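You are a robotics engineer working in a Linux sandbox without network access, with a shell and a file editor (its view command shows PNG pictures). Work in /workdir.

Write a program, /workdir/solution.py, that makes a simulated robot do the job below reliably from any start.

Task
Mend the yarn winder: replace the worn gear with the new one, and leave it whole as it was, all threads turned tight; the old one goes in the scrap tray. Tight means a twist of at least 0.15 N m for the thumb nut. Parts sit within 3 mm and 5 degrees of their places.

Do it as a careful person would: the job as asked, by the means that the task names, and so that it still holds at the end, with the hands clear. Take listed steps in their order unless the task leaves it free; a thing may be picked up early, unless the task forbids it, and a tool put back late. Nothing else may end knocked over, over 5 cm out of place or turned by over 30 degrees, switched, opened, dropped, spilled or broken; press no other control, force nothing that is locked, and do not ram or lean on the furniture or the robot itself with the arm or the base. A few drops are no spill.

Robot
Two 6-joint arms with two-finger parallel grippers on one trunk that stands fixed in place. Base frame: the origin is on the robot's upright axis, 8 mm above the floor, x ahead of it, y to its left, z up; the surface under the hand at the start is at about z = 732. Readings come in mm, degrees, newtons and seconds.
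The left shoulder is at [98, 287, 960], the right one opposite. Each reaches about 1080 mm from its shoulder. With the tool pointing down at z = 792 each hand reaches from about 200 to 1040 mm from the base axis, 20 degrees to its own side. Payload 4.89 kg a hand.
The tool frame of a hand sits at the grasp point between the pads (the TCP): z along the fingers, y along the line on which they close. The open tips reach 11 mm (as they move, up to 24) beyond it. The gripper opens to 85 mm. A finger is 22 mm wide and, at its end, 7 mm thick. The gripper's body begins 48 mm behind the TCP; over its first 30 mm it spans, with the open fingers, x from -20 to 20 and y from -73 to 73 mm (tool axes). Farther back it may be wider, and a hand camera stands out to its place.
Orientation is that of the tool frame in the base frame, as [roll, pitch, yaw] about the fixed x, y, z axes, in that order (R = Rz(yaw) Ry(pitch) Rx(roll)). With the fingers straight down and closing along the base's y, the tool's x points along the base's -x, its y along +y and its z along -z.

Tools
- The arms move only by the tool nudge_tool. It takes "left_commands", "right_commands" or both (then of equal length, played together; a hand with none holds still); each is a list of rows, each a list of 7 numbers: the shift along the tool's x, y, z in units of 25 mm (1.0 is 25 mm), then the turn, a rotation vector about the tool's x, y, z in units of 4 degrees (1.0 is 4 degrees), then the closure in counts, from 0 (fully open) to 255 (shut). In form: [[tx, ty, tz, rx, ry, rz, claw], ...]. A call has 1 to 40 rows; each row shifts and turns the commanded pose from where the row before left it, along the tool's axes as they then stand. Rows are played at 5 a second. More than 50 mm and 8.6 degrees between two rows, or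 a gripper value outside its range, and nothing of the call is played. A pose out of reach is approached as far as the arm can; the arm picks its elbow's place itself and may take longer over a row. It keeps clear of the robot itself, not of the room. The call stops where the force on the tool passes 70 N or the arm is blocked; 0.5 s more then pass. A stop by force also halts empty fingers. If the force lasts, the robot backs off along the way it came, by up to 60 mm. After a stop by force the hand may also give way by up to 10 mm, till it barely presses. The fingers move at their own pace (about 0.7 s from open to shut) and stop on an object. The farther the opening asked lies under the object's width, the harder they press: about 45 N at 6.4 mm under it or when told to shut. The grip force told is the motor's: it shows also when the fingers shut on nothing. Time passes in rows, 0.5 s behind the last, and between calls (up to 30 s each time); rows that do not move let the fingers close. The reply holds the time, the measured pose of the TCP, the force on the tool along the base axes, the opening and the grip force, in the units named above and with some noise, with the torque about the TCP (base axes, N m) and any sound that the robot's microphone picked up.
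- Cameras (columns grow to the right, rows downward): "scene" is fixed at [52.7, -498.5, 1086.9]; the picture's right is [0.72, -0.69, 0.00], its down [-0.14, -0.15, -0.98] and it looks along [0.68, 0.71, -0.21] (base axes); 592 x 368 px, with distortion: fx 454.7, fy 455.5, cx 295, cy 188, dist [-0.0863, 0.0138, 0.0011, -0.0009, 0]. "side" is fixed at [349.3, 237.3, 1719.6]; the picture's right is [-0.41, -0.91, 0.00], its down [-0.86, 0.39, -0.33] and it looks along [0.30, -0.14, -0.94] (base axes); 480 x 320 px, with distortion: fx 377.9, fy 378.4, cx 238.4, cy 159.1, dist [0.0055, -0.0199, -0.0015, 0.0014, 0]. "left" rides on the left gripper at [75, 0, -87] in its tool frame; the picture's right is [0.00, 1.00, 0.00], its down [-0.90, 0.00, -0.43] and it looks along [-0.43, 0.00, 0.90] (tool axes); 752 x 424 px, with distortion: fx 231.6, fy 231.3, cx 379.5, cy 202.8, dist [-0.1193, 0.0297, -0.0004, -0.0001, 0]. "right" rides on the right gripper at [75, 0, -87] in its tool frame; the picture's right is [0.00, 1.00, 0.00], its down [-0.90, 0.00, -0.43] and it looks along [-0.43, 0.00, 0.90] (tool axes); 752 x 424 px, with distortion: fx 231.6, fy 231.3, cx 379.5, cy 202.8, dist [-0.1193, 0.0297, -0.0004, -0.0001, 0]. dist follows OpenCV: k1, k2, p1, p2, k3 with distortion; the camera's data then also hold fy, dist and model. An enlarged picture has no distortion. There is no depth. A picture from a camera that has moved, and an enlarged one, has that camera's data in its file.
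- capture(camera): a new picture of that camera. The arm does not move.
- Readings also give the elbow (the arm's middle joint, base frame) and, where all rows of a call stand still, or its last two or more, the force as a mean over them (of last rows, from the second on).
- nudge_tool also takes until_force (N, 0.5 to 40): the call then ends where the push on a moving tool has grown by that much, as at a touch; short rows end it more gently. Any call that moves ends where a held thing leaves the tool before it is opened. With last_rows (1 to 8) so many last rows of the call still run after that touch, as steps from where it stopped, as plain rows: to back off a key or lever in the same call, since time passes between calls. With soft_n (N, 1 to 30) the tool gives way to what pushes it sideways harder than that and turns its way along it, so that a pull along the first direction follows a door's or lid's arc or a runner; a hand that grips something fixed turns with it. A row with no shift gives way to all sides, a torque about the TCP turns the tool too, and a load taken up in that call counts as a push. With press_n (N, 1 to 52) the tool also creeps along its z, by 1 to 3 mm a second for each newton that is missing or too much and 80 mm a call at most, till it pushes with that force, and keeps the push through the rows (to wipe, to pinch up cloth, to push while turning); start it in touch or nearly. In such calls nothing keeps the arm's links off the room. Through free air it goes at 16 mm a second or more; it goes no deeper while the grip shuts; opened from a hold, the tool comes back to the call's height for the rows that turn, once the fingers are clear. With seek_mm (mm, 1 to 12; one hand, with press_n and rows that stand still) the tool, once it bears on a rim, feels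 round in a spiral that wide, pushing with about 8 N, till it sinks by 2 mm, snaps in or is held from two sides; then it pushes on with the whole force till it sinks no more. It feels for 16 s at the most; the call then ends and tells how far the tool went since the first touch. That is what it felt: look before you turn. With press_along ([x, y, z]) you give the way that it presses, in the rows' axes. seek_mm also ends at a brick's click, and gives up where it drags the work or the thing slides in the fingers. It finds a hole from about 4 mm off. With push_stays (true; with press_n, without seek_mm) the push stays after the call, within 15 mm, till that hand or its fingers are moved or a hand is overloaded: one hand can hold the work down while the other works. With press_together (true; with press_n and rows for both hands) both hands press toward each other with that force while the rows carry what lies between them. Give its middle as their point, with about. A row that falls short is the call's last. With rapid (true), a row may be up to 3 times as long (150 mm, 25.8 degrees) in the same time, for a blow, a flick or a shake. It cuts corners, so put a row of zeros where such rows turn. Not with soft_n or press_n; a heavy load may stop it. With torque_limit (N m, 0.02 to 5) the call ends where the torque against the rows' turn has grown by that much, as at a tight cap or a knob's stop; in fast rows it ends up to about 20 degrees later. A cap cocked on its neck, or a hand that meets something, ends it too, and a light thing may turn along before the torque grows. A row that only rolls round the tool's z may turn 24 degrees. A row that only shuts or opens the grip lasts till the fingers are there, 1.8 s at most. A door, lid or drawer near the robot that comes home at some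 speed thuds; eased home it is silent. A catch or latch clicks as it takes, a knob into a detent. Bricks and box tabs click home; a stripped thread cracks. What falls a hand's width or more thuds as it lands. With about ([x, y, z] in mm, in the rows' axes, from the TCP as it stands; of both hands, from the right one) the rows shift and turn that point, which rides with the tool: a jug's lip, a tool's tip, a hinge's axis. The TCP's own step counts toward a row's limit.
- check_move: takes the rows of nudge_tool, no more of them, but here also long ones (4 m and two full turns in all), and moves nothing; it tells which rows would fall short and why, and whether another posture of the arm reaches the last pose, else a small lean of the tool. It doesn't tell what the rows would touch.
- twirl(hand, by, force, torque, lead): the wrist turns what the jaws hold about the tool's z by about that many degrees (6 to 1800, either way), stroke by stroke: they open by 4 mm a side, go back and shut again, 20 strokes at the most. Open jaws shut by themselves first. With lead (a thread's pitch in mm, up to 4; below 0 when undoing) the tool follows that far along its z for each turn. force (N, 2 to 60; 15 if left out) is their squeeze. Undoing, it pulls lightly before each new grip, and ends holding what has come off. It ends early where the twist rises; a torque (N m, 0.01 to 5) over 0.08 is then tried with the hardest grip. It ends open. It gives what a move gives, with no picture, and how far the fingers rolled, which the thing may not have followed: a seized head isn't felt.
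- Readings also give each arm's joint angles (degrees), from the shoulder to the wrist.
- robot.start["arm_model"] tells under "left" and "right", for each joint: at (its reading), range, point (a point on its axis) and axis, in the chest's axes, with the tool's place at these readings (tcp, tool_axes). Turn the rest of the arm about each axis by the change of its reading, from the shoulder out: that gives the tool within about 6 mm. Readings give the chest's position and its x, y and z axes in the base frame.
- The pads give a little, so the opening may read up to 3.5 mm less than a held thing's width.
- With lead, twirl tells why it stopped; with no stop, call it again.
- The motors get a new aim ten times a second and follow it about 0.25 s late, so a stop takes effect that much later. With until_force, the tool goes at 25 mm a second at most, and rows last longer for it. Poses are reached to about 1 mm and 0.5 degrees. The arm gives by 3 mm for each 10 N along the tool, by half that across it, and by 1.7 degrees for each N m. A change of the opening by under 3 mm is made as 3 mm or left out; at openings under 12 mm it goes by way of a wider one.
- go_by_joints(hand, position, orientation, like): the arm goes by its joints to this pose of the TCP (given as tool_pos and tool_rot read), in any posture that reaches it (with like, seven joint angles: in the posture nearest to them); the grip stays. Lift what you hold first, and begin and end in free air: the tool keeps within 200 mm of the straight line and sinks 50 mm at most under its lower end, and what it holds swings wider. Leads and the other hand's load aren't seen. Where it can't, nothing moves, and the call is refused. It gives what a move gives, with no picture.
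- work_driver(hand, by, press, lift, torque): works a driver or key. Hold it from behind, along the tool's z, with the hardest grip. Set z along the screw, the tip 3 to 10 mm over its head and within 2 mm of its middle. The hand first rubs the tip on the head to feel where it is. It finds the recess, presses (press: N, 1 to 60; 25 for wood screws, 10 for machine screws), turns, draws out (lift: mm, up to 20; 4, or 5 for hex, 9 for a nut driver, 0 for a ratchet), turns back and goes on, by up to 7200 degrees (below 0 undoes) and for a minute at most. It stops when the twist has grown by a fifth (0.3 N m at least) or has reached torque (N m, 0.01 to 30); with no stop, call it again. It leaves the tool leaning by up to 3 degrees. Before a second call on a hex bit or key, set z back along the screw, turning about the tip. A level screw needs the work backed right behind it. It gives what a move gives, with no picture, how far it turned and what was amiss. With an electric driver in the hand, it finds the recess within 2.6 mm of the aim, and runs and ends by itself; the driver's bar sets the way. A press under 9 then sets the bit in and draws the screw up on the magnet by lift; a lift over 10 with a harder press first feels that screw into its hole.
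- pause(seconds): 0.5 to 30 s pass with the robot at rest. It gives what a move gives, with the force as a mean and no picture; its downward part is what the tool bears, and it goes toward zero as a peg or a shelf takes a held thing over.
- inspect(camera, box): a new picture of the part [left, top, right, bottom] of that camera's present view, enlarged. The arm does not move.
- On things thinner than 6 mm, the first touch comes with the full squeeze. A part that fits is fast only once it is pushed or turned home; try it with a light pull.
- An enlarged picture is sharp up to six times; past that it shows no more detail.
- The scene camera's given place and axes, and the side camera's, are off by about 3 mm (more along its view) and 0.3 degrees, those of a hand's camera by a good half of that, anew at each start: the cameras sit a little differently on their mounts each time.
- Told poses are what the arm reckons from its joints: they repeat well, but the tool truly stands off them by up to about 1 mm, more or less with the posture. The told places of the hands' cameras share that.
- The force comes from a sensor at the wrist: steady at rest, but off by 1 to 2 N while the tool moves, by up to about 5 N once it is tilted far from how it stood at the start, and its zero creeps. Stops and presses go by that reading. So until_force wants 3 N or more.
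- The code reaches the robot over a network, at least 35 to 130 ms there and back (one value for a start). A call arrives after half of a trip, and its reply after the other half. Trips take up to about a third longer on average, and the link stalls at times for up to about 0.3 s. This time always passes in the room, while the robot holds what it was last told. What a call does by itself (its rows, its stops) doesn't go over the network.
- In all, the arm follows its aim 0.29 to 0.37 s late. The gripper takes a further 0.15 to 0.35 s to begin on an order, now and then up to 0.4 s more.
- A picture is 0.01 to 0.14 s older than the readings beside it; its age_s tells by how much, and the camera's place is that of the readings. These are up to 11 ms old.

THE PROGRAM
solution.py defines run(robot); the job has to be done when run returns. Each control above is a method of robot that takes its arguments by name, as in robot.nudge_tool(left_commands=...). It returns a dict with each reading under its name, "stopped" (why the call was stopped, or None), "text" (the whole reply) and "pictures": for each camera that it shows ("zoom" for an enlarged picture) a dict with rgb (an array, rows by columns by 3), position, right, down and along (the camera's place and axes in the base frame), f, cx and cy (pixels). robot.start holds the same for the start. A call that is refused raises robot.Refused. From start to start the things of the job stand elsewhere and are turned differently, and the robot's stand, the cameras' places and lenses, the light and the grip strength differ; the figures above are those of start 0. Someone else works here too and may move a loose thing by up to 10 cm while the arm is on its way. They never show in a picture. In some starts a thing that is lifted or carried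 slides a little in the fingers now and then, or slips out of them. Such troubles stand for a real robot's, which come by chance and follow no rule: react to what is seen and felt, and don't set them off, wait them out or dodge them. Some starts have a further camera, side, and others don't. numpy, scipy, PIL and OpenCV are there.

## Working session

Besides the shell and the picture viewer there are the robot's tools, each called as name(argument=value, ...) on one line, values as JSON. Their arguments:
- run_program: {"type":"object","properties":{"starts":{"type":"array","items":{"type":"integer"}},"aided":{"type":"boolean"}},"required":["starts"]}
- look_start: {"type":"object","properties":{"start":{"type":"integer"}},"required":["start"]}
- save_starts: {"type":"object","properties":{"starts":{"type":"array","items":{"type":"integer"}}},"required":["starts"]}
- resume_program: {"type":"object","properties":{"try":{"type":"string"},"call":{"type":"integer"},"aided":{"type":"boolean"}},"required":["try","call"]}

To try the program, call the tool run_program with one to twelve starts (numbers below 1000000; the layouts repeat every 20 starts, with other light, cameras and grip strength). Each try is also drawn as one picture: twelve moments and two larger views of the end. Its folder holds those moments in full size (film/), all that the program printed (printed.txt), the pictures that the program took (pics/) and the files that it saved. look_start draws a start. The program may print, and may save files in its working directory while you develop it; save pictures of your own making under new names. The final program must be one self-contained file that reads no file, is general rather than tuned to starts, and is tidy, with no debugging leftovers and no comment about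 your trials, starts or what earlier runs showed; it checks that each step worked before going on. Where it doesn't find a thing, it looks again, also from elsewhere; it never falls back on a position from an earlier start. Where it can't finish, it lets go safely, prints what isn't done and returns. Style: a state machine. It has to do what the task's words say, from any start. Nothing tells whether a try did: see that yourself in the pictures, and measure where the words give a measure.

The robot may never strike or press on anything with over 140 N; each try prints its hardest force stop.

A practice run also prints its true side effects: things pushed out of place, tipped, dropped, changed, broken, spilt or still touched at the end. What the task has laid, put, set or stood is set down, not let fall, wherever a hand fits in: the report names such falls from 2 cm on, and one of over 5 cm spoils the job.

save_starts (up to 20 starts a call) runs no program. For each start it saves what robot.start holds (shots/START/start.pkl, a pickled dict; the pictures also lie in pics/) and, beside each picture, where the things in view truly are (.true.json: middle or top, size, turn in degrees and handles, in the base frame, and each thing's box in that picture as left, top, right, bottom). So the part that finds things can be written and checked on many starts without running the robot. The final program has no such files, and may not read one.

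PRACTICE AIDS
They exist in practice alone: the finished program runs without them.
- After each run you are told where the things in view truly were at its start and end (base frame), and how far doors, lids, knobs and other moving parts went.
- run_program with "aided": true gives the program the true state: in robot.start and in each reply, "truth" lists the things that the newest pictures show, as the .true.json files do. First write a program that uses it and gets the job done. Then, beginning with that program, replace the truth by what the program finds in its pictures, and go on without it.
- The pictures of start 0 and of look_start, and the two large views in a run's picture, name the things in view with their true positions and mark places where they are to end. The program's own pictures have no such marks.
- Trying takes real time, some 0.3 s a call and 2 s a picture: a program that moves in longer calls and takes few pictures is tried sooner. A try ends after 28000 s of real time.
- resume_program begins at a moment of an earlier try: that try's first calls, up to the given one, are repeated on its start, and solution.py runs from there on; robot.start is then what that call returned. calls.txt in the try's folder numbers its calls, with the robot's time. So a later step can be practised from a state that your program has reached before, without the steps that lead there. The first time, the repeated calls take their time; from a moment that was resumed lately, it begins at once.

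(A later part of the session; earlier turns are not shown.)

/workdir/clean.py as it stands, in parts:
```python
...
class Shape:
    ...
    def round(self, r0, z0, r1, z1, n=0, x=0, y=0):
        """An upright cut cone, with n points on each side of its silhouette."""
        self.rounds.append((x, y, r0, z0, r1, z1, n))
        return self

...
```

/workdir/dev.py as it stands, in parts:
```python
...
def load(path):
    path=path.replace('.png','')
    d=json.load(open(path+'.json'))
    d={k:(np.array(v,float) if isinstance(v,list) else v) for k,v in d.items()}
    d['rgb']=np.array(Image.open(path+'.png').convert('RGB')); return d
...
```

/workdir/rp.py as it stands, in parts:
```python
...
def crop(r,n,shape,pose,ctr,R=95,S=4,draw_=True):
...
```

run_program(starts=[210,211,212,213,214,215,216,217,218,219], aided=false)

```text
start 210: the program ran to its end; ended at 832 s after 370 calls; force stops 0; side effects: none; picture: runs/022_start210/film.png
truly, at the start (base frame, mm): large gear middle [735.0, -90.0, 778.0], turned -95.0 degrees; small gear middle [726.0, -197.0, 778.0], turned -95.0 degrees; new gear middle [850.0, 57.0, 760.0], turned 60.0 degrees; gear cover middle [730.0, -144.0, 805.0], turned -95.0 degrees; thumb nut middle [741.0, -19.0, 805.0], turned -95.0 degrees; thumb nut middle [720.0, -268.0, 805.0], turned -95.0 degrees; hand wheel middle [735.0, -90.0, 816.0], turned -95.0 degrees; winding cone middle [726.0, -197.0, 839.0], turned -95.0 degrees; worn gear middle [730.0, -154.0, 778.0], turned -95.0 degrees; scrap tray top [796.0, -430.0, 752.0], turned -95.0 degrees
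truly, at the end (base frame, mm): large gear middle [735.0, -90.0, 778.0], turned -95.0 degrees; small gear middle [726.0, -197.0, 778.0], turned -95.0 degrees; new gear middle [730.0, -154.0, 778.0], turned 55.0 degrees; gear cover middle [730.0, -143.0, 805.0], turned -95.0 degrees; thumb nut middle [741.0, -19.0, 805.0], turned 134.0 degrees; thumb nut middle [720.0, -268.0, 805.0], turned 138.0 degrees; hand wheel middle [735.0, -90.0, 816.0], turned -95.0 degrees; winding cone middle [726.0, -197.0, 839.0], turned -1.0 degrees; worn gear middle [795.0, -429.0, 764.0], turned -96.0 degrees; scrap tray top [796.0, -430.0, 752.0], turned -95.0 degrees
winding cone, carry: stopped in row 11 (right hand): the held thing left the tool; the commanded pose is now the measured one
The right thumb nut is tight at 0.34 N m.
The left thumb nut is tight at 0.39 N m.
The winder is mended, and the worn gear is in the scrap tray.

start 211: the program ran to its end; ended at 810 s after 341 calls; force stops 0; side effects: none; picture: runs/022_start211/film.png
truly, at the start (base frame, mm): large gear middle [696.0, 154.0, 779.0], turned -83.0 degrees; small gear middle [708.0, 47.0, 779.0], turned -83.0 degrees; new gear middle [621.0, 452.0, 761.0], turned 64.0 degrees; gear cover middle [702.0, 100.0, 806.0], turned -83.0 degrees; thumb nut middle [687.0, 224.0, 806.0], turned -83.0 degrees; thumb nut middle [717.0, -24.0, 806.0], turned -83.0 degrees; hand wheel middle [696.0, 154.0, 817.0], turned -83.0 degrees; winding cone middle [708.0, 47.0, 840.0], turned -83.0 degrees; worn gear middle [703.0, 90.0, 779.0], turned -83.0 degrees; scrap tray top [824.0, -167.0, 753.0], turned -83.0 degrees; scrap tray middle [824.0, -167.0, 760.0], turned -83.0 degrees
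truly, at the end (base frame, mm): large gear middle [696.0, 154.0, 779.0], turned -83.0 degrees; small gear middle [708.0, 47.0, 779.0], turned -83.0 degrees; new gear middle [703.0, 90.0, 779.0], turned 67.0 degrees; gear cover middle [702.0, 100.0, 806.0], turned -83.0 degrees; thumb nut middle [687.0, 224.0, 806.0], turned 126.0 degrees; thumb nut middle [717.0, -24.0, 806.0], turned 155.0 degrees; hand wheel middle [696.0, 154.0, 817.0], turned -82.0 degrees; winding cone middle [708.0, 47.0, 840.0], turned -84.0 degrees; worn gear middle [824.0, -167.0, 765.0], turned -90.0 degrees; scrap tray top [824.0, -167.0, 753.0], turned -83.0 degrees
The right thumb nut is tight at 0.49 N m.
The left thumb nut is tight at 0.40 N m.
The winder is mended, and the worn gear is in the scrap tray.

start 212: the program ran to its end; ended at 837 s after 360 calls; force stops 0; side effects: none; picture: runs/022_start212/film.png
truly, at the start (base frame, mm): large gear middle [634.0, 166.0, 764.0], turned -88.0 degrees; small gear middle [638.0, 59.0, 764.0], turned -88.0 degrees; new gear middle [772.0, 140.0, 746.0], turned 20.0 degrees; gear cover middle [636.0, 113.0, 791.0], turned -88.0 degrees; thumb nut middle [631.0, 237.0, 791.0], turned -88.0 degrees; thumb nut middle [640.0, -12.0, 791.0], turned -88.0 degrees; hand wheel middle [634.0, 166.0, 802.0], turned -88.0 degrees; winding cone middle [638.0, 59.0, 826.0], turned -88.0 degrees; worn gear middle [636.0, 103.0, 764.0], turned -88.0 degrees; scrap tray top [736.0, -164.0, 738.0], turned -88.0 degrees; scrap tray middle [736.0, -164.0, 745.0], turned -88.0 degrees
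truly, at the end (base frame, mm): large gear middle [634.0, 166.0, 764.0], turned -88.0 degrees; small gear middle [638.0, 59.0, 764.0], turned -88.0 degrees; new gear middle [636.0, 102.0, 764.0], turned 32.0 degrees; gear cover middle [636.0, 112.0, 791.0], turned -88.0 degrees; thumb nut middle [631.0, 237.0, 791.0], turned 15.0 degrees; thumb nut middle [640.0, -12.0, 791.0], turned 145.0 degrees; hand wheel middle [634.0, 166.0, 802.0], turned -88.0 degrees; winding cone middle [638.0, 59.0, 826.0], turned -88.0 degrees; worn gear middle [735.0, -163.0, 750.0], turned -88.0 degrees; scrap tray top [736.0, -164.0, 738.0], turned -88.0 degrees
The right thumb nut is tight at 0.49 N m.
The left thumb nut is tight at 0.36 N m.
The winder is mended, and the worn gear is in the scrap tray.

start 213: the program ran to its end; ended at 790 s after 361 calls; force stops 0; side effects: none; picture: runs/022_start213/film.png
truly, at the start (base frame, mm): large gear middle [717.0, -117.0, 775.0], turned -99.0 degrees; small gear middle [699.0, -223.0, 775.0], turned -99.0 degrees; new gear middle [779.0, 55.0, 757.0], turned 75.0 degrees; gear cover middle [708.0, -170.0, 802.0], turned -99.0 degrees; thumb nut middle [728.0, -47.0, 802.0], turned -99.0 degrees; thumb nut middle [688.0, -293.0, 802.0], turned -99.0 degrees; hand wheel middle [717.0, -117.0, 813.0], turned -99.0 degrees; winding cone middle [699.0, -223.0, 837.0], turned -99.0 degrees; worn gear middle [706.0, -180.0, 775.0], turned -99.0 degrees; scrap tray top [752.0, -461.0, 749.0], turned -99.0 degrees; scrap tray middle [752.0, -461.0, 756.0], turned -99.0 degrees; leaflet middle [1025.0, -251.0, 878.0], turned -85.0 degrees
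truly, at the end (base frame, mm): large gear middle [717.0, -117.0, 775.0], turned -99.0 degrees; small gear middle [699.0, -223.0, 775.0], turned -99.0 degrees; new gear middle [706.0, -180.0, 775.0], turned 81.0 degrees; gear cover middle [708.0, -171.0, 802.0], turned -99.0 degrees; thumb nut middle [728.0, -47.0, 802.0], turned 2.0 degrees; thumb nut middle [688.0, -293.0, 802.0], turned 145.0 degrees; hand wheel middle [717.0, -117.0, 813.0], turned -99.0 degrees; winding cone middle [699.0, -223.0, 837.0], turned -100.0 degrees; worn gear middle [752.0, -460.0, 761.0], turned -100.0 degrees; scrap tray top [752.0, -461.0, 749.0], turned -99.0 degrees; scrap tray middle [752.0, -461.0, 756.0], turned -99.0 degrees
The right thumb nut is tight at 0.43 N m.
The left thumb nut is tight at 0.50 N m.
The winder is mended, and the worn gear is in the scrap tray.

start 214: the program ran to its end; ended at 756 s after 334 calls; force stops 0; side effects: none; picture: runs/022_start214/film.png
truly, at the start (base frame, mm): large gear middle [672.0, 120.0, 775.0], turned -87.0 degrees; small gear middle [678.0, 12.0, 775.0], turned -87.0 degrees; new gear middle [661.0, 353.0, 757.0], turned -162.0 degrees; gear cover middle [675.0, 66.0, 802.0], turned -87.0 degrees; thumb nut middle [669.0, 190.0, 802.0], turned -87.0 degrees; thumb nut middle [681.0, -59.0, 802.0], turned -87.0 degrees; hand wheel middle [672.0, 120.0, 813.0], turned -87.0 degrees; winding cone middle [678.0, 12.0, 836.0], turned -87.0 degrees; worn gear middle [675.0, 56.0, 775.0], turned -87.0 degrees; scrap tray top [779.0, -210.0, 749.0], turned -87.0 degrees; scrap tray middle [779.0, -210.0, 756.0], turned -87.0 degrees
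truly, at the end (base frame, mm): large gear middle [672.0, 120.0, 775.0], turned -87.0 degrees; small gear middle [678.0, 12.0, 775.0], turned -87.0 degrees; new gear middle [675.0, 56.0, 775.0], turned -162.0 degrees; gear cover middle [676.0, 66.0, 802.0], turned -87.0 degrees; thumb nut middle [669.0, 190.0, 802.0], turned 140.0 degrees; thumb nut middle [681.0, -59.0, 802.0], turned 150.0 degrees; hand wheel middle [672.0, 120.0, 813.0], turned -87.0 degrees; winding cone middle [678.0, 12.0, 836.0], turned -84.0 degrees; worn gear middle [778.0, -210.0, 761.0], turned -88.0 degrees; scrap tray top [779.0, -210.0, 749.0], turned -87.0 degrees
The right thumb nut is tight at 0.45 N m.
The left thumb nut is tight at 0.41 N m.
The winder is mended, and the worn gear is in the scrap tray.

start 215: the program ran to its end; ended at 760 s after 340 calls; force stops 0; side effects: none; picture: runs/022_start215/film.png
truly, at the start (base frame, mm): large gear middle [674.0, 93.0, 769.0], turned -95.0 degrees; small gear middle [664.0, -15.0, 769.0], turned -95.0 degrees; new gear middle [779.0, 275.0, 751.0], turned 44.0 degrees; gear cover middle [669.0, 39.0, 796.0], turned -95.0 degrees; thumb nut middle [680.0, 163.0, 796.0], turned -95.0 degrees; thumb nut middle [658.0, -86.0, 796.0], turned -95.0 degrees; hand wheel middle [674.0, 93.0, 807.0], turned -95.0 degrees; winding cone middle [664.0, -15.0, 831.0], turned -95.0 degrees; worn gear middle [668.0, 29.0, 769.0], turned -95.0 degrees; scrap tray top [734.0, -248.0, 743.0], turned -95.0 degrees; scrap tray middle [734.0, -248.0, 750.0], turned -95.0 degrees
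truly, at the end (base frame, mm): large gear middle [674.0, 93.0, 769.0], turned -95.0 degrees; small gear middle [664.0, -15.0, 769.0], turned -95.0 degrees; new gear middle [668.0, 29.0, 769.0], turned 40.0 degrees; gear cover middle [670.0, 39.0, 796.0], turned -95.0 degrees; thumb nut middle [680.0, 163.0, 796.0], turned 131.0 degrees; thumb nut middle [658.0, -86.0, 796.0], turned 3.0 degrees; hand wheel middle [674.0, 93.0, 807.0], turned -95.0 degrees; winding cone middle [664.0, -15.0, 831.0], turned -95.0 degrees; worn gear middle [733.0, -248.0, 755.0], turned -96.0 degrees; scrap tray top [734.0, -248.0, 743.0], turned -95.0 degrees
The right thumb nut is tight at 0.43 N m.
The left thumb nut is tight at 0.52 N m.
The winder is mended, and the worn gear is in the scrap tray.

start 216: the program ran to its end; ended at 755 s after 339 calls; force stops 0; side effects: none; picture: runs/022_start216/film.png
truly, at the start (base frame, mm): large gear middle [634.0, -57.0, 780.0], turned -99.0 degrees; small gear middle [618.0, -163.0, 780.0], turned -99.0 degrees; new gear middle [610.0, 194.0, 762.0], turned 128.0 degrees; gear cover middle [626.0, -110.0, 807.0], turned -99.0 degrees; thumb nut middle [644.0, 14.0, 807.0], turned -99.0 degrees; thumb nut middle [607.0, -234.0, 807.0], turned -99.0 degrees; hand wheel middle [634.0, -57.0, 818.0], turned -99.0 degrees; winding cone middle [618.0, -163.0, 841.0], turned -99.0 degrees; worn gear middle [624.0, -120.0, 780.0], turned -99.0 degrees; scrap tray top [673.0, -400.0, 754.0], turned -99.0 degrees; scrap tray middle [673.0, -400.0, 761.0], turned -99.0 degrees; leaflet middle [921.0, -100.0, 883.0], turned -93.0 degrees
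truly, at the end (base frame, mm): large gear middle [634.0, -57.0, 780.0], turned -99.0 degrees; small gear middle [618.0, -163.0, 780.0], turned -99.0 degrees; new gear middle [624.0, -119.0, 780.0], turned 126.0 degrees; gear cover middle [626.0, -110.0, 807.0], turned -99.0 degrees; thumb nut middle [644.0, 14.0, 807.0], turned 126.0 degrees; thumb nut middle [607.0, -234.0, 807.0], turned 137.0 degrees; hand wheel middle [634.0, -57.0, 818.0], turned -98.0 degrees; winding cone middle [618.0, -163.0, 841.0], turned -99.0 degrees; worn gear middle [671.0, -399.0, 766.0], turned -99.0 degrees; scrap tray top [673.0, -400.0, 754.0], turned -99.0 degrees; scrap tray middle [673.0, -400.0, 761.0], turned -99.0 degrees
The right thumb nut is tight at 0.47 N m.
The left thumb nut is tight at 0.52 N m.
The winder is mended, and the worn gear is in the scrap tray.

start 217: the program ran to its end; ended at 864 s after 370 calls; force stops 0; side effects: none; picture: runs/022_start217/film.png
truly, at the start (base frame, mm): large gear middle [695.0, -100.0, 777.0], turned -103.0 degrees; small gear middle [671.0, -205.0, 777.0], turned -103.0 degrees; new gear middle [542.0, -240.0, 759.0], turned -101.0 degrees; gear cover middle [683.0, -153.0, 804.0], turned -103.0 degrees; thumb nut middle [711.0, -31.0, 804.0], turned -103.0 degrees; thumb nut middle [655.0, -275.0, 804.0], turned -103.0 degrees; hand wheel middle [695.0, -100.0, 815.0], turned -103.0 degrees; winding cone middle [671.0, -205.0, 838.0], turned -103.0 degrees; worn gear middle [681.0, -163.0, 777.0], turned -103.0 degrees; scrap tray top [707.0, -446.0, 751.0], turned -103.0 degrees; scrap tray middle [707.0, -446.0, 758.0], turned -103.0 degrees
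truly, at the end (base frame, mm): large gear middle [695.0, -100.0, 777.0], turned -103.0 degrees; small gear middle [671.0, -205.0, 777.0], turned -103.0 degrees; new gear middle [681.0, -163.0, 777.0], turned -103.0 degrees; gear cover middle [683.0, -153.0, 804.0], turned -103.0 degrees; thumb nut middle [711.0, -31.0, 804.0], turned 120.0 degrees; thumb nut middle [655.0, -275.0, 804.0], turned 143.0 degrees; hand wheel middle [695.0, -100.0, 815.0], turned -103.0 degrees; winding cone middle [671.0, -205.0, 838.0], turned -103.0 degrees; worn gear middle [705.0, -446.0, 763.0], turned -111.0 degrees; scrap tray top [707.0, -446.0, 751.0], turned -103.0 degrees; scrap tray middle [707.0, -446.0, 758.0], turned -103.0 degrees
The right thumb nut is tight at 0.37 N m.
The left thumb nut is tight at 0.45 N m.
The winder is mended, and the worn gear is in the scrap tray.

start 218: the program ran to its end; ended at 820 s after 367 calls; force stops 0; side effects: none; picture: runs/022_start218/film.png
truly, at the start (base frame, mm): large gear middle [709.0, 84.0, 762.0], turned -82.0 degrees; small gear middle [723.0, -23.0, 762.0], turned -82.0 degrees; new gear middle [714.0, 262.0, 744.0], turned -50.0 degrees; gear cover middle [716.0, 30.0, 789.0], turned -82.0 degrees; thumb nut middle [699.0, 154.0, 789.0], turned -82.0 degrees; thumb nut middle [732.0, -94.0, 789.0], turned -82.0 degrees; hand wheel middle [709.0, 84.0, 800.0], turned -82.0 degrees; winding cone middle [723.0, -23.0, 824.0], turned -82.0 degrees; worn gear middle [717.0, 20.0, 762.0], turned -82.0 degrees; scrap tray top [842.0, -235.0, 736.0], turned -82.0 degrees; scrap tray middle [842.0, -235.0, 743.0], turned -82.0 degrees
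truly, at the end (base frame, mm): large gear middle [709.0, 84.0, 762.0], turned -82.0 degrees; small gear middle [723.0, -23.0, 762.0], turned -82.0 degrees; new gear middle [717.0, 21.0, 762.0], turned -53.0 degrees; gear cover middle [716.0, 31.0, 789.0], turned -83.0 degrees; thumb nut middle [699.0, 154.0, 789.0], turned 143.0 degrees; thumb nut middle [732.0, -94.0, 789.0], turned 149.0 degrees; hand wheel middle [709.0, 84.0, 800.0], turned -83.0 degrees; winding cone middle [723.0, -23.0, 824.0], turned -82.0 degrees; worn gear middle [841.0, -235.0, 748.0], turned -83.0 degrees; scrap tray top [842.0, -235.0, 736.0], turned -82.0 degrees
hand wheel, carry: stopped in row 6 (left hand): the held thing left the tool; the commanded pose is now the measured one
The right thumb nut is tight at 0.40 N m.
The left thumb nut is tight at 0.45 N m.
The winder is mended, and the worn gear is in the scrap tray.

start 219: the program ran to its end; ended at 810 s after 351 calls; force stops 0; side effects: none; picture: runs/022_start219/film.png
truly, at the start (base frame, mm): large gear middle [649.0, 14.0, 768.0], turned -97.0 degrees; small gear middle [637.0, -93.0, 768.0], turned -97.0 degrees; new gear middle [786.0, 74.0, 750.0], turned 112.0 degrees; gear cover middle [643.0, -40.0, 795.0], turned -97.0 degrees; thumb nut middle [657.0, 85.0, 795.0], turned -97.0 degrees; thumb nut middle [628.0, -164.0, 795.0], turned -97.0 degrees; hand wheel middle [649.0, 14.0, 806.0], turned -97.0 degrees; winding cone middle [637.0, -93.0, 829.0], turned -97.0 degrees; worn gear middle [642.0, -50.0, 768.0], turned -97.0 degrees; scrap tray top [700.0, -328.0, 742.0], turned -97.0 degrees; scrap tray middle [700.0, -328.0, 749.0], turned -97.0 degrees
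truly, at the end (base frame, mm): large gear middle [649.0, 14.0, 768.0], turned -97.0 degrees; small gear middle [637.0, -93.0, 768.0], turned -97.0 degrees; new gear middle [642.0, -50.0, 768.0], turned 113.0 degrees; gear cover middle [643.0, -39.0, 795.0], turned -97.0 degrees; thumb nut middle [657.0, 85.0, 795.0], turned 128.0 degrees; thumb nut middle [628.0, -164.0, 795.0], turned 134.0 degrees; hand wheel middle [649.0, 14.0, 806.0], turned -96.0 degrees; winding cone middle [637.0, -93.0, 829.0], turned -97.0 degrees; worn gear middle [699.0, -328.0, 754.0], turned -98.0 degrees; scrap tray top [700.0, -328.0, 742.0], turned -97.0 degrees; scrap tray middle [700.0, -328.0, 749.0], turned -97.0 degrees
The right thumb nut is tight at 0.44 N m.
The left thumb nut is tight at 0.49 N m.
The winder is mended, and the worn gear is in the scrap tray.
```

View /workdir/runs/022_start210/film.png

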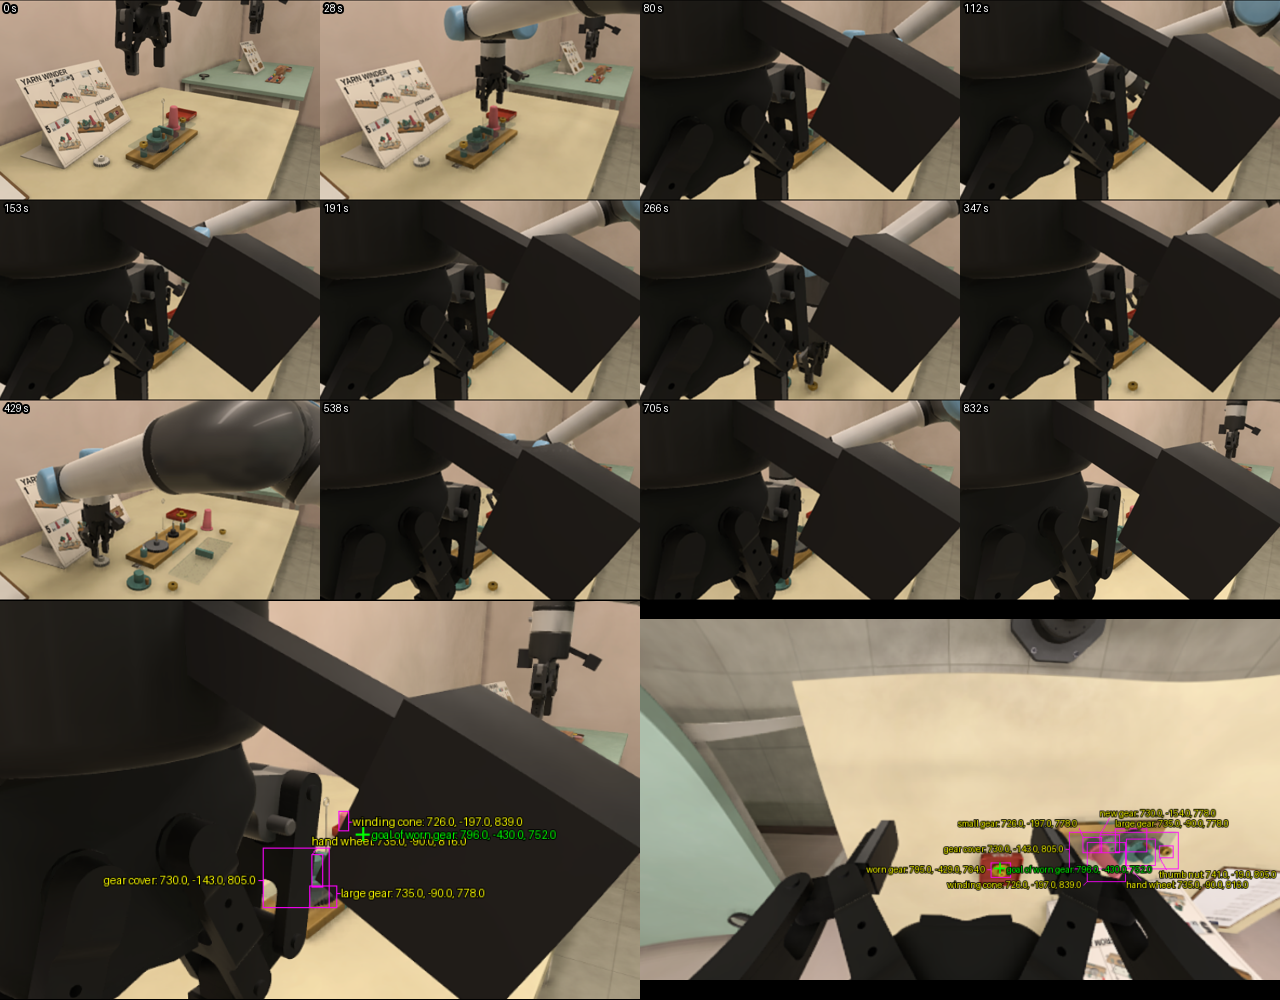

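```bash
cd /workdir && mkdir -p v6 && cp p1_vision.py p2_arm.py p2_things.py p2_job.py solution.py v6/ && cmp solution.py runs/022_start210/solution.py && echo same
```

```text
same
```

```bash
cd /workdir && python3 - <<'E'
import json,glob,numpy as np,cv2
from PIL import Image,ImageDraw
out=[]
for d in sorted(glob.glob('runs/02[12]_start*/pics'))+sorted(glob.glob('shots/*/pics')):
    try: sc=json.load(open(d+'/000_scene.json'))
    except Exception as e: continue
    p=np.array(sc['position'],float)
    park=min(np.hypot(p[0]-488,p[1]-s*367) for s in(-1,1))
    vis=[]
    for cam in('left','right','side'):
        try: c=json.load(open(f'{d}/000_{cam}.json'))
        except: continue
        q=np.array([c['right'],c['down'],c['along']])@(p-np.array(c['position']))
        if q[2]>30:
            im=Image.open(f'{d}/000_{cam}.png').convert('RGB')
            xy=q[:2]/q[2]; r2=xy@xy; k=c.get('dist',[0,0]); xy=xy*(1+r2*(k[0]+r2*k[1]))
            u=xy*c['f']+[c['cx'],c['cy']]
            if 10<u[0]<im.size[0]-10 and 10<u[1]<im.size[1]-10:
                vis.append(cam); ImageDraw.Draw(im).ellipse([u[0]-25,u[1]-25,u[0]+25,u[1]+25],outline='red'); out.append(im.resize((480,300)))
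    print(d.split('/')[1],p.round(),round(park),vis)
M=Image.new('RGB',(1440,600))
for i,m in enumerate(out[:6]): M.paste(m,(480*(i%3),300*(i//3)))
M.save('pics/camv.png'); print(len(out))
E
```

```text
021_start200 [ 120. -551. 1073.] 412 []
021_start201 [ 210.  665. 1263.] 407 []
021_start202 [ 506. -707. 1275.] 340 []
021_start203 [-159. -757. 1303.] 755 []
021_start204 [ 445.  735. 1122.] 371 []
021_start205 [ 438. -744. 1300.] 380 []
021_start206 [ 373. -716. 1201.] 367 []
021_start207 [  37. -975. 1233.] 757 []
021_start208 [ -29.  461. 1219.] 526 []
021_start209 [ 352.  873. 1089.] 524 []
022_start210 [ 362.  569. 1165.] 238 []
022_start211 [ 268. -644. 1180.] 353 []
022_start212 [  28. -831. 1377.] 654 ['side']
022_start213 [ 202. -808. 1292.] 525 []
022_start214 [ 327. -684. 1196.] 355 []
022_start215 [ -55. -889. 1172.] 754 []
022_start216 [ 108.  987. 1163.] 727 []
022_start217 [-300. -973. 1253.] 994 []
022_start218 [ 150.  536. 1174.] 378 []
022_start219 [  10. -517. 1236.] 501 []
0 [  53. -498. 1087.] 455 []
1 [ 288.  727. 1176.] 412 []
10 [ 342.  597. 1070.] 272 []
11 [  62.  738. 1198.] 566 []
12 [ 128. -544. 1144.] 401 []
13 [ 429.  526. 1229.] 169 []
14 [  85. -560. 1078.] 447 []
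15 [  91.  964. 1361.] 717 []
16 [  92. -740. 1237.] 544 []
17 [ -45. -684. 1291.] 620 []
18 [ 109.  562. 1243.] 426 []
19 [  -0. -543. 1198.] 519 []
2 [ 274. -650. 1222.] 354 []
3 [-129. -809. 1231.] 759 []
4 [   0. -895. 1220.] 719 []
5 [-200.  658. 1392.] 747 []
6 [  326. -1060.  1294.] 711 []
7 [ 346. -756. 1132.] 414 []
8 [ 202.  674. 1176.] 420 []
9 [  13. -547. 1113.] 508 []
1
```

View /workdir/pics/camv.png

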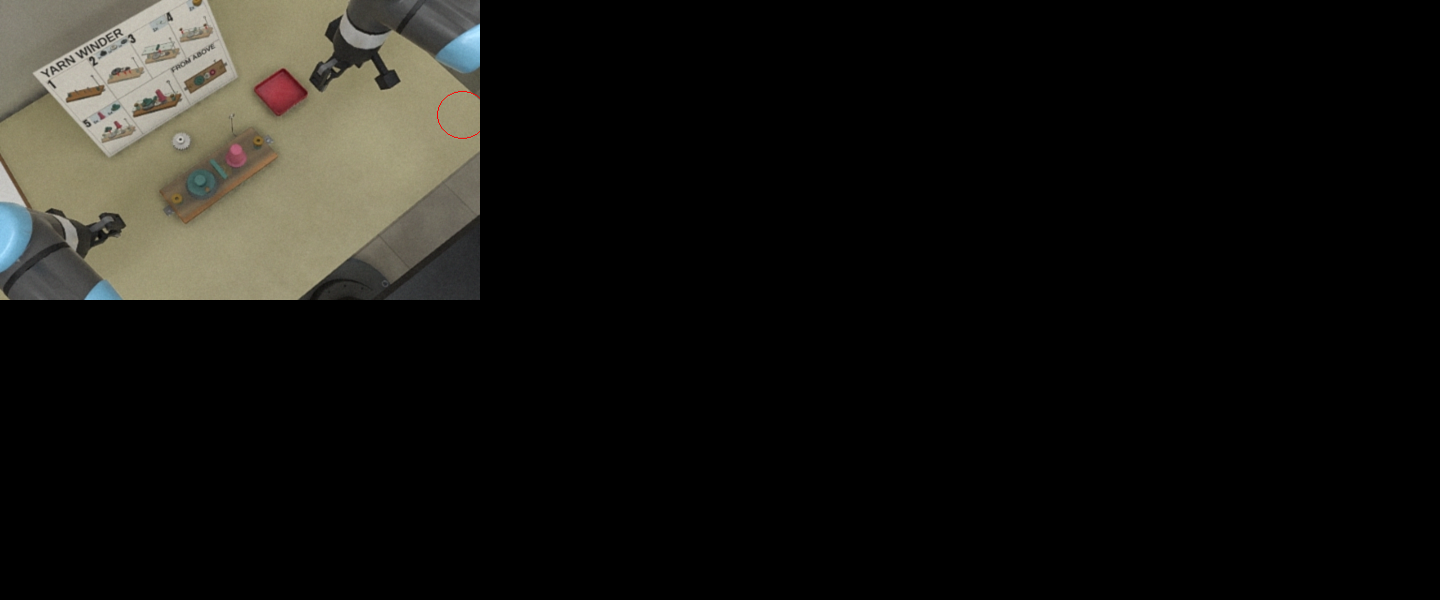

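run_program(starts=[4320,5821,7342,9163,12384,23405,34526,45647,56768,67889], aided=false)

```text
start 4320: the program ran to its end; ended at 753 s after 335 calls; force stops 0; side effects: none; picture: runs/023_start4320/film.png
truly, at the start (base frame, mm): large gear middle [641.0, 163.0, 776.0], turned -89.0 degrees; small gear middle [643.0, 55.0, 776.0], turned -89.0 degrees; new gear middle [679.0, 336.0, 758.0], turned 23.0 degrees; gear cover middle [642.0, 109.0, 803.0], turned -89.0 degrees; thumb nut middle [639.0, 234.0, 803.0], turned -89.0 degrees; thumb nut middle [645.0, -16.0, 803.0], turned -89.0 degrees; hand wheel middle [641.0, 163.0, 814.0], turned -89.0 degrees; winding cone middle [643.0, 55.0, 837.0], turned -89.0 degrees; worn gear middle [642.0, 99.0, 776.0], turned -89.0 degrees; scrap tray top [739.0, -169.0, 750.0], turned -89.0 degrees; scrap tray middle [739.0, -169.0, 757.0], turned -89.0 degrees
truly, at the end (base frame, mm): large gear middle [641.0, 163.0, 776.0], turned -89.0 degrees; small gear middle [643.0, 55.0, 776.0], turned -89.0 degrees; new gear middle [643.0, 99.0, 776.0], turned 17.0 degrees; gear cover middle [642.0, 110.0, 803.0], turned -89.0 degrees; thumb nut middle [639.0, 234.0, 803.0], turned 137.0 degrees; thumb nut middle [645.0, -16.0, 803.0], turned 7.0 degrees; hand wheel middle [641.0, 163.0, 814.0], turned -89.0 degrees; winding cone middle [643.0, 55.0, 837.0], turned -88.0 degrees; worn gear middle [737.0, -169.0, 762.0], turned -90.0 degrees; scrap tray top [739.0, -169.0, 750.0], turned -89.0 degrees
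The right thumb nut is tight at 0.38 N m.
The left thumb nut is tight at 0.43 N m.
The winder is mended, and the worn gear is in the scrap tray.

start 5821: the program ran to its end; ended at 741 s after 339 calls; force stops 0; side effects: none; picture: runs/023_start5821/film.png
truly, at the start (base frame, mm): large gear middle [602.0, 12.0, 763.0], turned -94.0 degrees; small gear middle [595.0, -95.0, 763.0], turned -94.0 degrees; new gear middle [784.0, 192.0, 745.0], turned -72.0 degrees; gear cover middle [598.0, -41.0, 790.0], turned -94.0 degrees; thumb nut middle [606.0, 83.0, 790.0], turned -94.0 degrees; thumb nut middle [590.0, -166.0, 790.0], turned -94.0 degrees; hand wheel middle [602.0, 12.0, 801.0], turned -94.0 degrees; winding cone middle [595.0, -95.0, 825.0], turned -94.0 degrees; worn gear middle [598.0, -51.0, 763.0], turned -94.0 degrees; scrap tray top [670.0, -327.0, 737.0], turned -94.0 degrees; scrap tray middle [670.0, -327.0, 744.0], turned -94.0 degrees; clipboard middle [923.0, 479.0, 742.0], turned -97.0 degrees
truly, at the end (base frame, mm): large gear middle [602.0, 12.0, 763.0], turned -94.0 degrees; small gear middle [595.0, -95.0, 763.0], turned -94.0 degrees; new gear middle [598.0, -52.0, 763.0], turned -78.0 degrees; gear cover middle [599.0, -42.0, 790.0], turned -94.0 degrees; thumb nut middle [606.0, 83.0, 790.0], turned 8.0 degrees; thumb nut middle [590.0, -166.0, 790.0], turned 141.0 degrees; hand wheel middle [602.0, 12.0, 801.0], turned -93.0 degrees; winding cone middle [595.0, -95.0, 825.0], turned -94.0 degrees; worn gear middle [675.0, -326.0, 749.0], turned -94.0 degrees; scrap tray top [670.0, -327.0, 737.0], turned -94.0 degrees; scrap tray middle [670.0, -327.0, 744.0], turned -94.0 degrees
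The right thumb nut is tight at 0.43 N m.
The left thumb nut is tight at 0.46 N m.
The winder is mended, and the worn gear is in the scrap tray.

start 7342: the program ran to its end; ended at 912 s after 385 calls; force stops 0; side effects: none; picture: runs/023_start7342/film.png
truly, at the start (base frame, mm): large gear middle [636.0, 111.0, 771.0], turned -82.0 degrees; small gear middle [651.0, 4.0, 771.0], turned -82.0 degrees; new gear middle [675.0, 370.0, 753.0], turned -42.0 degrees; gear cover middle [643.0, 58.0, 798.0], turned -82.0 degrees; thumb nut middle [626.0, 182.0, 798.0], turned -82.0 degrees; thumb nut middle [660.0, -66.0, 798.0], turned -82.0 degrees; hand wheel middle [636.0, 111.0, 809.0], turned -82.0 degrees; winding cone middle [651.0, 4.0, 832.0], turned -82.0 degrees; worn gear middle [645.0, 48.0, 771.0], turned -82.0 degrees; scrap tray top [771.0, -207.0, 745.0], turned -82.0 degrees; scrap tray middle [771.0, -207.0, 752.0], turned -82.0 degrees; leaflet middle [971.0, 60.0, 873.0], turned -74.0 degrees
truly, at the end (base frame, mm): large gear middle [636.0, 111.0, 771.0], turned -82.0 degrees; small gear middle [651.0, 4.0, 771.0], turned -82.0 degrees; new gear middle [644.0, 48.0, 771.0], turned -37.0 degrees; gear cover middle [644.0, 58.0, 798.0], turned -82.0 degrees; thumb nut middle [626.0, 182.0, 798.0], turned 139.0 degrees; thumb nut middle [660.0, -66.0, 798.0], turned 154.0 degrees; hand wheel middle [636.0, 111.0, 809.0], turned -82.0 degrees; winding cone middle [651.0, 4.0, 832.0], turned -82.0 degrees; worn gear middle [770.0, -207.0, 757.0], turned -83.0 degrees; scrap tray top [771.0, -207.0, 745.0], turned -82.0 degrees
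The right thumb nut is tight at 0.40 N m.
left thumb nut, align: it has slid too far in the fingers
The left thumb nut is tight at 0.38 N m.
The winder is mended, and the worn gear is in the scrap tray.

start 9163: the program ran to its end; ended at 736 s after 323 calls; force stops 0; side effects: none; picture: runs/023_start9163/film.png
truly, at the start (base frame, mm): large gear middle [664.0, 142.0, 772.0], turned -89.0 degrees; small gear middle [666.0, 34.0, 772.0], turned -89.0 degrees; new gear middle [759.0, 375.0, 754.0], turned -156.0 degrees; gear cover middle [665.0, 88.0, 799.0], turned -89.0 degrees; thumb nut middle [663.0, 213.0, 799.0], turned -89.0 degrees; thumb nut middle [668.0, -37.0, 799.0], turned -89.0 degrees; hand wheel middle [664.0, 142.0, 810.0], turned -89.0 degrees; winding cone middle [666.0, 34.0, 833.0], turned -89.0 degrees; worn gear middle [666.0, 78.0, 772.0], turned -89.0 degrees; scrap tray top [760.0, -191.0, 746.0], turned -89.0 degrees
truly, at the end (base frame, mm): large gear middle [664.0, 142.0, 772.0], turned -89.0 degrees; small gear middle [666.0, 34.0, 772.0], turned -89.0 degrees; new gear middle [666.0, 78.0, 772.0], turned -149.0 degrees; gear cover middle [665.0, 88.0, 799.0], turned -89.0 degrees; thumb nut middle [663.0, 213.0, 799.0], turned 142.0 degrees; thumb nut middle [668.0, -37.0, 799.0], turned 142.0 degrees; hand wheel middle [664.0, 142.0, 810.0], turned -89.0 degrees; winding cone middle [666.0, 34.0, 833.0], turned -89.0 degrees; worn gear middle [758.0, -190.0, 758.0], turned -89.0 degrees; scrap tray top [760.0, -191.0, 746.0], turned -89.0 degrees
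The right thumb nut is tight at 0.39 N m.
The left thumb nut is tight at 0.37 N m.
The winder is mended, and the worn gear is in the scrap tray.

start 12384: the program ran to its end; ended at 904 s after 364 calls; force stops 0; side effects: none; picture: runs/023_start12384/film.png
truly, at the start (base frame, mm): large gear middle [778.0, 57.0, 779.0], turned -103.0 degrees; small gear middle [753.0, -48.0, 779.0], turned -103.0 degrees; new gear middle [802.0, 258.0, 761.0], turned 56.0 degrees; gear cover middle [766.0, 5.0, 806.0], turned -103.0 degrees; thumb nut middle [794.0, 126.0, 806.0], turned -103.0 degrees; thumb nut middle [737.0, -117.0, 806.0], turned -103.0 degrees; hand wheel middle [778.0, 57.0, 817.0], turned -103.0 degrees; winding cone middle [753.0, -48.0, 841.0], turned -103.0 degrees; worn gear middle [764.0, -5.0, 779.0], turned -103.0 degrees; scrap tray top [789.0, -288.0, 753.0], turned -103.0 degrees
truly, at the end (base frame, mm): large gear middle [778.0, 57.0, 779.0], turned -103.0 degrees; small gear middle [753.0, -48.0, 779.0], turned -103.0 degrees; new gear middle [764.0, -5.0, 779.0], turned 61.0 degrees; gear cover middle [766.0, 4.0, 806.0], turned -103.0 degrees; thumb nut middle [794.0, 126.0, 806.0], turned 122.0 degrees; thumb nut middle [737.0, -117.0, 806.0], turned 9.0 degrees; hand wheel middle [778.0, 57.0, 817.0], turned -103.0 degrees; winding cone middle [753.0, -48.0, 841.0], turned -103.0 degrees; worn gear middle [791.0, -288.0, 765.0], turned -104.0 degrees; scrap tray top [789.0, -288.0, 753.0], turned -103.0 degrees
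The right thumb nut is tight at 0.43 N m.
The left thumb nut is tight at 0.50 N m.
The winder is mended, and the worn gear is in the scrap tray.

start 23405: the program ran to its end; ended at 762 s after 347 calls; force stops 0; side effects: none; picture: runs/023_start23405/film.png
truly, at the start (base frame, mm): large gear middle [697.0, 82.0, 765.0], turned -82.0 degrees; small gear middle [711.0, -25.0, 765.0], turned -82.0 degrees; new gear middle [759.0, 209.0, 747.0], turned 37.0 degrees; gear cover middle [704.0, 29.0, 792.0], turned -82.0 degrees; thumb nut middle [687.0, 153.0, 792.0], turned -82.0 degrees; thumb nut middle [721.0, -95.0, 792.0], turned -82.0 degrees; hand wheel middle [697.0, 82.0, 803.0], turned -82.0 degrees; winding cone middle [711.0, -25.0, 826.0], turned -82.0 degrees; worn gear middle [705.0, 19.0, 765.0], turned -82.0 degrees; scrap tray top [830.0, -237.0, 739.0], turned -82.0 degrees
truly, at the end (base frame, mm): large gear middle [697.0, 82.0, 765.0], turned -82.0 degrees; small gear middle [711.0, -25.0, 765.0], turned -82.0 degrees; new gear middle [706.0, 19.0, 765.0], turned 37.0 degrees; gear cover middle [704.0, 29.0, 792.0], turned -83.0 degrees; thumb nut middle [687.0, 153.0, 792.0], turned 152.0 degrees; thumb nut middle [721.0, -95.0, 792.0], turned 148.0 degrees; hand wheel middle [697.0, 82.0, 803.0], turned -82.0 degrees; winding cone middle [711.0, -25.0, 826.0], turned -82.0 degrees; worn gear middle [829.0, -237.0, 751.0], turned -88.0 degrees; scrap tray top [830.0, -237.0, 739.0], turned -82.0 degrees
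The right thumb nut is tight at 0.38 N m.
The left thumb nut is tight at 0.39 N m.
The winder is mended, and the worn gear is in the scrap tray.

start 34526: the program ran to its end; ended at 789 s after 351 calls; force stops 0; side effects: none; picture: runs/023_start34526/film.png
truly, at the start (base frame, mm): large gear middle [684.0, 92.0, 773.0], turned -88.0 degrees; small gear middle [688.0, -16.0, 773.0], turned -88.0 degrees; new gear middle [617.0, 324.0, 755.0], turned 104.0 degrees; gear cover middle [686.0, 38.0, 800.0], turned -88.0 degrees; thumb nut middle [682.0, 163.0, 800.0], turned -88.0 degrees; thumb nut middle [691.0, -87.0, 800.0], turned -88.0 degrees; hand wheel middle [684.0, 92.0, 811.0], turned -88.0 degrees; winding cone middle [688.0, -16.0, 834.0], turned -88.0 degrees; worn gear middle [687.0, 28.0, 773.0], turned -88.0 degrees; scrap tray top [786.0, -239.0, 747.0], turned -88.0 degrees; scrap tray middle [786.0, -239.0, 754.0], turned -88.0 degrees
truly, at the end (base frame, mm): large gear middle [684.0, 92.0, 773.0], turned -88.0 degrees; small gear middle [688.0, -16.0, 773.0], turned -88.0 degrees; new gear middle [687.0, 28.0, 773.0], turned 107.0 degrees; gear cover middle [687.0, 38.0, 800.0], turned -88.0 degrees; thumb nut middle [682.0, 163.0, 800.0], turned 13.0 degrees; thumb nut middle [691.0, -87.0, 800.0], turned 146.0 degrees; hand wheel middle [684.0, 92.0, 811.0], turned -88.0 degrees; winding cone middle [688.0, -16.0, 834.0], turned -88.0 degrees; worn gear middle [785.0, -238.0, 759.0], turned -89.0 degrees; scrap tray top [786.0, -239.0, 747.0], turned -88.0 degrees
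The right thumb nut is tight at 0.44 N m.
The left thumb nut is tight at 0.42 N m.
The winder is mended, and the worn gear is in the scrap tray.

start 45647: the program ran to its end; ended at 819 s after 350 calls; force stops 0; side effects: none; picture: runs/023_start45647/film.png
truly, at the start (base frame, mm): large gear middle [750.0, 113.0, 774.0], turned -77.0 degrees; small gear middle [774.0, 8.0, 774.0], turned -77.0 degrees; new gear middle [655.0, 255.0, 756.0], turned -6.0 degrees; gear cover middle [762.0, 60.0, 801.0], turned -77.0 degrees; thumb nut middle [734.0, 182.0, 801.0], turned -77.0 degrees; thumb nut middle [790.0, -62.0, 801.0], turned -77.0 degrees; hand wheel middle [750.0, 113.0, 812.0], turned -77.0 degrees; winding cone middle [774.0, 8.0, 835.0], turned -77.0 degrees; worn gear middle [764.0, 51.0, 774.0], turned -77.0 degrees; scrap tray top [913.0, -193.0, 748.0], turned -77.0 degrees
truly, at the end (base frame, mm): large gear middle [750.0, 113.0, 774.0], turned -77.0 degrees; small gear middle [774.0, 8.0, 774.0], turned -77.0 degrees; new gear middle [765.0, 51.0, 774.0], turned -2.0 degrees; gear cover middle [763.0, 61.0, 801.0], turned -77.0 degrees; thumb nut middle [734.0, 182.0, 801.0], turned 18.0 degrees; thumb nut middle [790.0, -62.0, 801.0], turned 157.0 degrees; hand wheel middle [750.0, 113.0, 812.0], turned -77.0 degrees; winding cone middle [774.0, 8.0, 835.0], turned -77.0 degrees; worn gear middle [911.0, -194.0, 760.0], turned -78.0 degrees; scrap tray top [913.0, -193.0, 748.0], turned -77.0 degrees
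The right thumb nut is tight at 0.40 N m.
left thumb nut, carry: stopped in row 4 (left hand): the held thing left the tool; the commanded pose is now the measured one
The left thumb nut is tight at 0.43 N m.
The winder is mended, and the worn gear is in the scrap tray.

start 56768: the program ran to its end; ended at 749 s after 332 calls; force stops 0; side effects: none; picture: runs/023_start56768/film.png
truly, at the start (base frame, mm): large gear middle [582.0, 88.0, 768.0], turned -86.0 degrees; small gear middle [590.0, -20.0, 768.0], turned -86.0 degrees; new gear middle [649.0, 254.0, 750.0], turned 83.0 degrees; gear cover middle [586.0, 34.0, 795.0], turned -86.0 degrees; thumb nut middle [577.0, 159.0, 795.0], turned -86.0 degrees; thumb nut middle [596.0, -91.0, 795.0], turned -86.0 degrees; hand wheel middle [582.0, 88.0, 806.0], turned -86.0 degrees; winding cone middle [590.0, -20.0, 829.0], turned -86.0 degrees; worn gear middle [587.0, 24.0, 768.0], turned -86.0 degrees; scrap tray top [697.0, -238.0, 742.0], turned -86.0 degrees; scrap tray middle [697.0, -238.0, 749.0], turned -86.0 degrees
truly, at the end (base frame, mm): large gear middle [582.0, 88.0, 768.0], turned -86.0 degrees; small gear middle [590.0, -20.0, 768.0], turned -86.0 degrees; new gear middle [587.0, 24.0, 768.0], turned 79.0 degrees; gear cover middle [587.0, 34.0, 795.0], turned -85.0 degrees; thumb nut middle [577.0, 159.0, 795.0], turned 141.0 degrees; thumb nut middle [596.0, -91.0, 795.0], turned 149.0 degrees; hand wheel middle [582.0, 88.0, 806.0], turned -86.0 degrees; winding cone middle [590.0, -20.0, 829.0], turned -86.0 degrees; worn gear middle [696.0, -238.0, 754.0], turned -86.0 degrees; scrap tray top [697.0, -238.0, 742.0], turned -86.0 degrees
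The right thumb nut is tight at 0.44 N m.
The left thumb nut is tight at 0.41 N m.
The winder is mended, and the worn gear is in the scrap tray.

start 67889: the program ran to its end; ended at 776 s after 353 calls; force stops 0; side effects: none; picture: runs/023_start67889/film.png
truly, at the start (base frame, mm): large gear middle [789.0, 117.0, 776.0], turned -101.0 degrees; small gear middle [767.0, 11.0, 776.0], turned -101.0 degrees; new gear middle [621.0, 76.0, 758.0], turned 94.0 degrees; gear cover middle [778.0, 64.0, 803.0], turned -101.0 degrees; thumb nut middle [803.0, 186.0, 803.0], turned -101.0 degrees; thumb nut middle [753.0, -59.0, 803.0], turned -101.0 degrees; hand wheel middle [789.0, 117.0, 814.0], turned -101.0 degrees; winding cone middle [767.0, 11.0, 838.0], turned -101.0 degrees; worn gear middle [776.0, 54.0, 776.0], turned -101.0 degrees; scrap tray top [811.0, -229.0, 750.0], turned -101.0 degrees
truly, at the end (base frame, mm): large gear middle [789.0, 117.0, 776.0], turned -101.0 degrees; small gear middle [767.0, 11.0, 776.0], turned -101.0 degrees; new gear middle [776.0, 54.0, 776.0], turned 94.0 degrees; gear cover middle [778.0, 63.0, 803.0], turned -101.0 degrees; thumb nut middle [803.0, 186.0, 803.0], turned 124.0 degrees; thumb nut middle [753.0, -59.0, 803.0], turned 130.0 degrees; hand wheel middle [789.0, 117.0, 814.0], turned -101.0 degrees; winding cone middle [767.0, 11.0, 838.0], turned -102.0 degrees; worn gear middle [813.0, -229.0, 762.0], turned -102.0 degrees; scrap tray top [811.0, -229.0, 750.0], turned -101.0 degrees
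The right thumb nut is tight at 0.44 N m.
The left thumb nut is tight at 0.34 N m.
The winder is mended, and the worn gear is in the scrap tray.
```

```bash
cd /workdir && python3 - <<'E'
import glob
from PIL import Image,ImageDraw
ds=sorted(glob.glob('runs/02[23]_start*'))
M=Image.new('RGB',(4*480,5*200))
for i,d in enumerate(ds):
    fs=sorted(glob.glob(d+'/pics/*zoom.png'))
    a=Image.open(fs[-1]).convert('RGB').resize((355,200))
    b=Image.open(fs[-2]).convert('RGB'); w,h=b.size; b=b.crop((w//2-h//2,0,w//2+h//2,h)).resize((120,120))
    ImageDraw.Draw(a).text((4,4),d.split('start')[1]+' '+fs[-1].split('/')[-1],fill='black')
    M.paste(a,(480*(i%4),200*(i//4))); M.paste(b,(480*(i%4)+356,200*(i//4)))
M.save('pics/ends.png')
E
```

```text
(no output)
```

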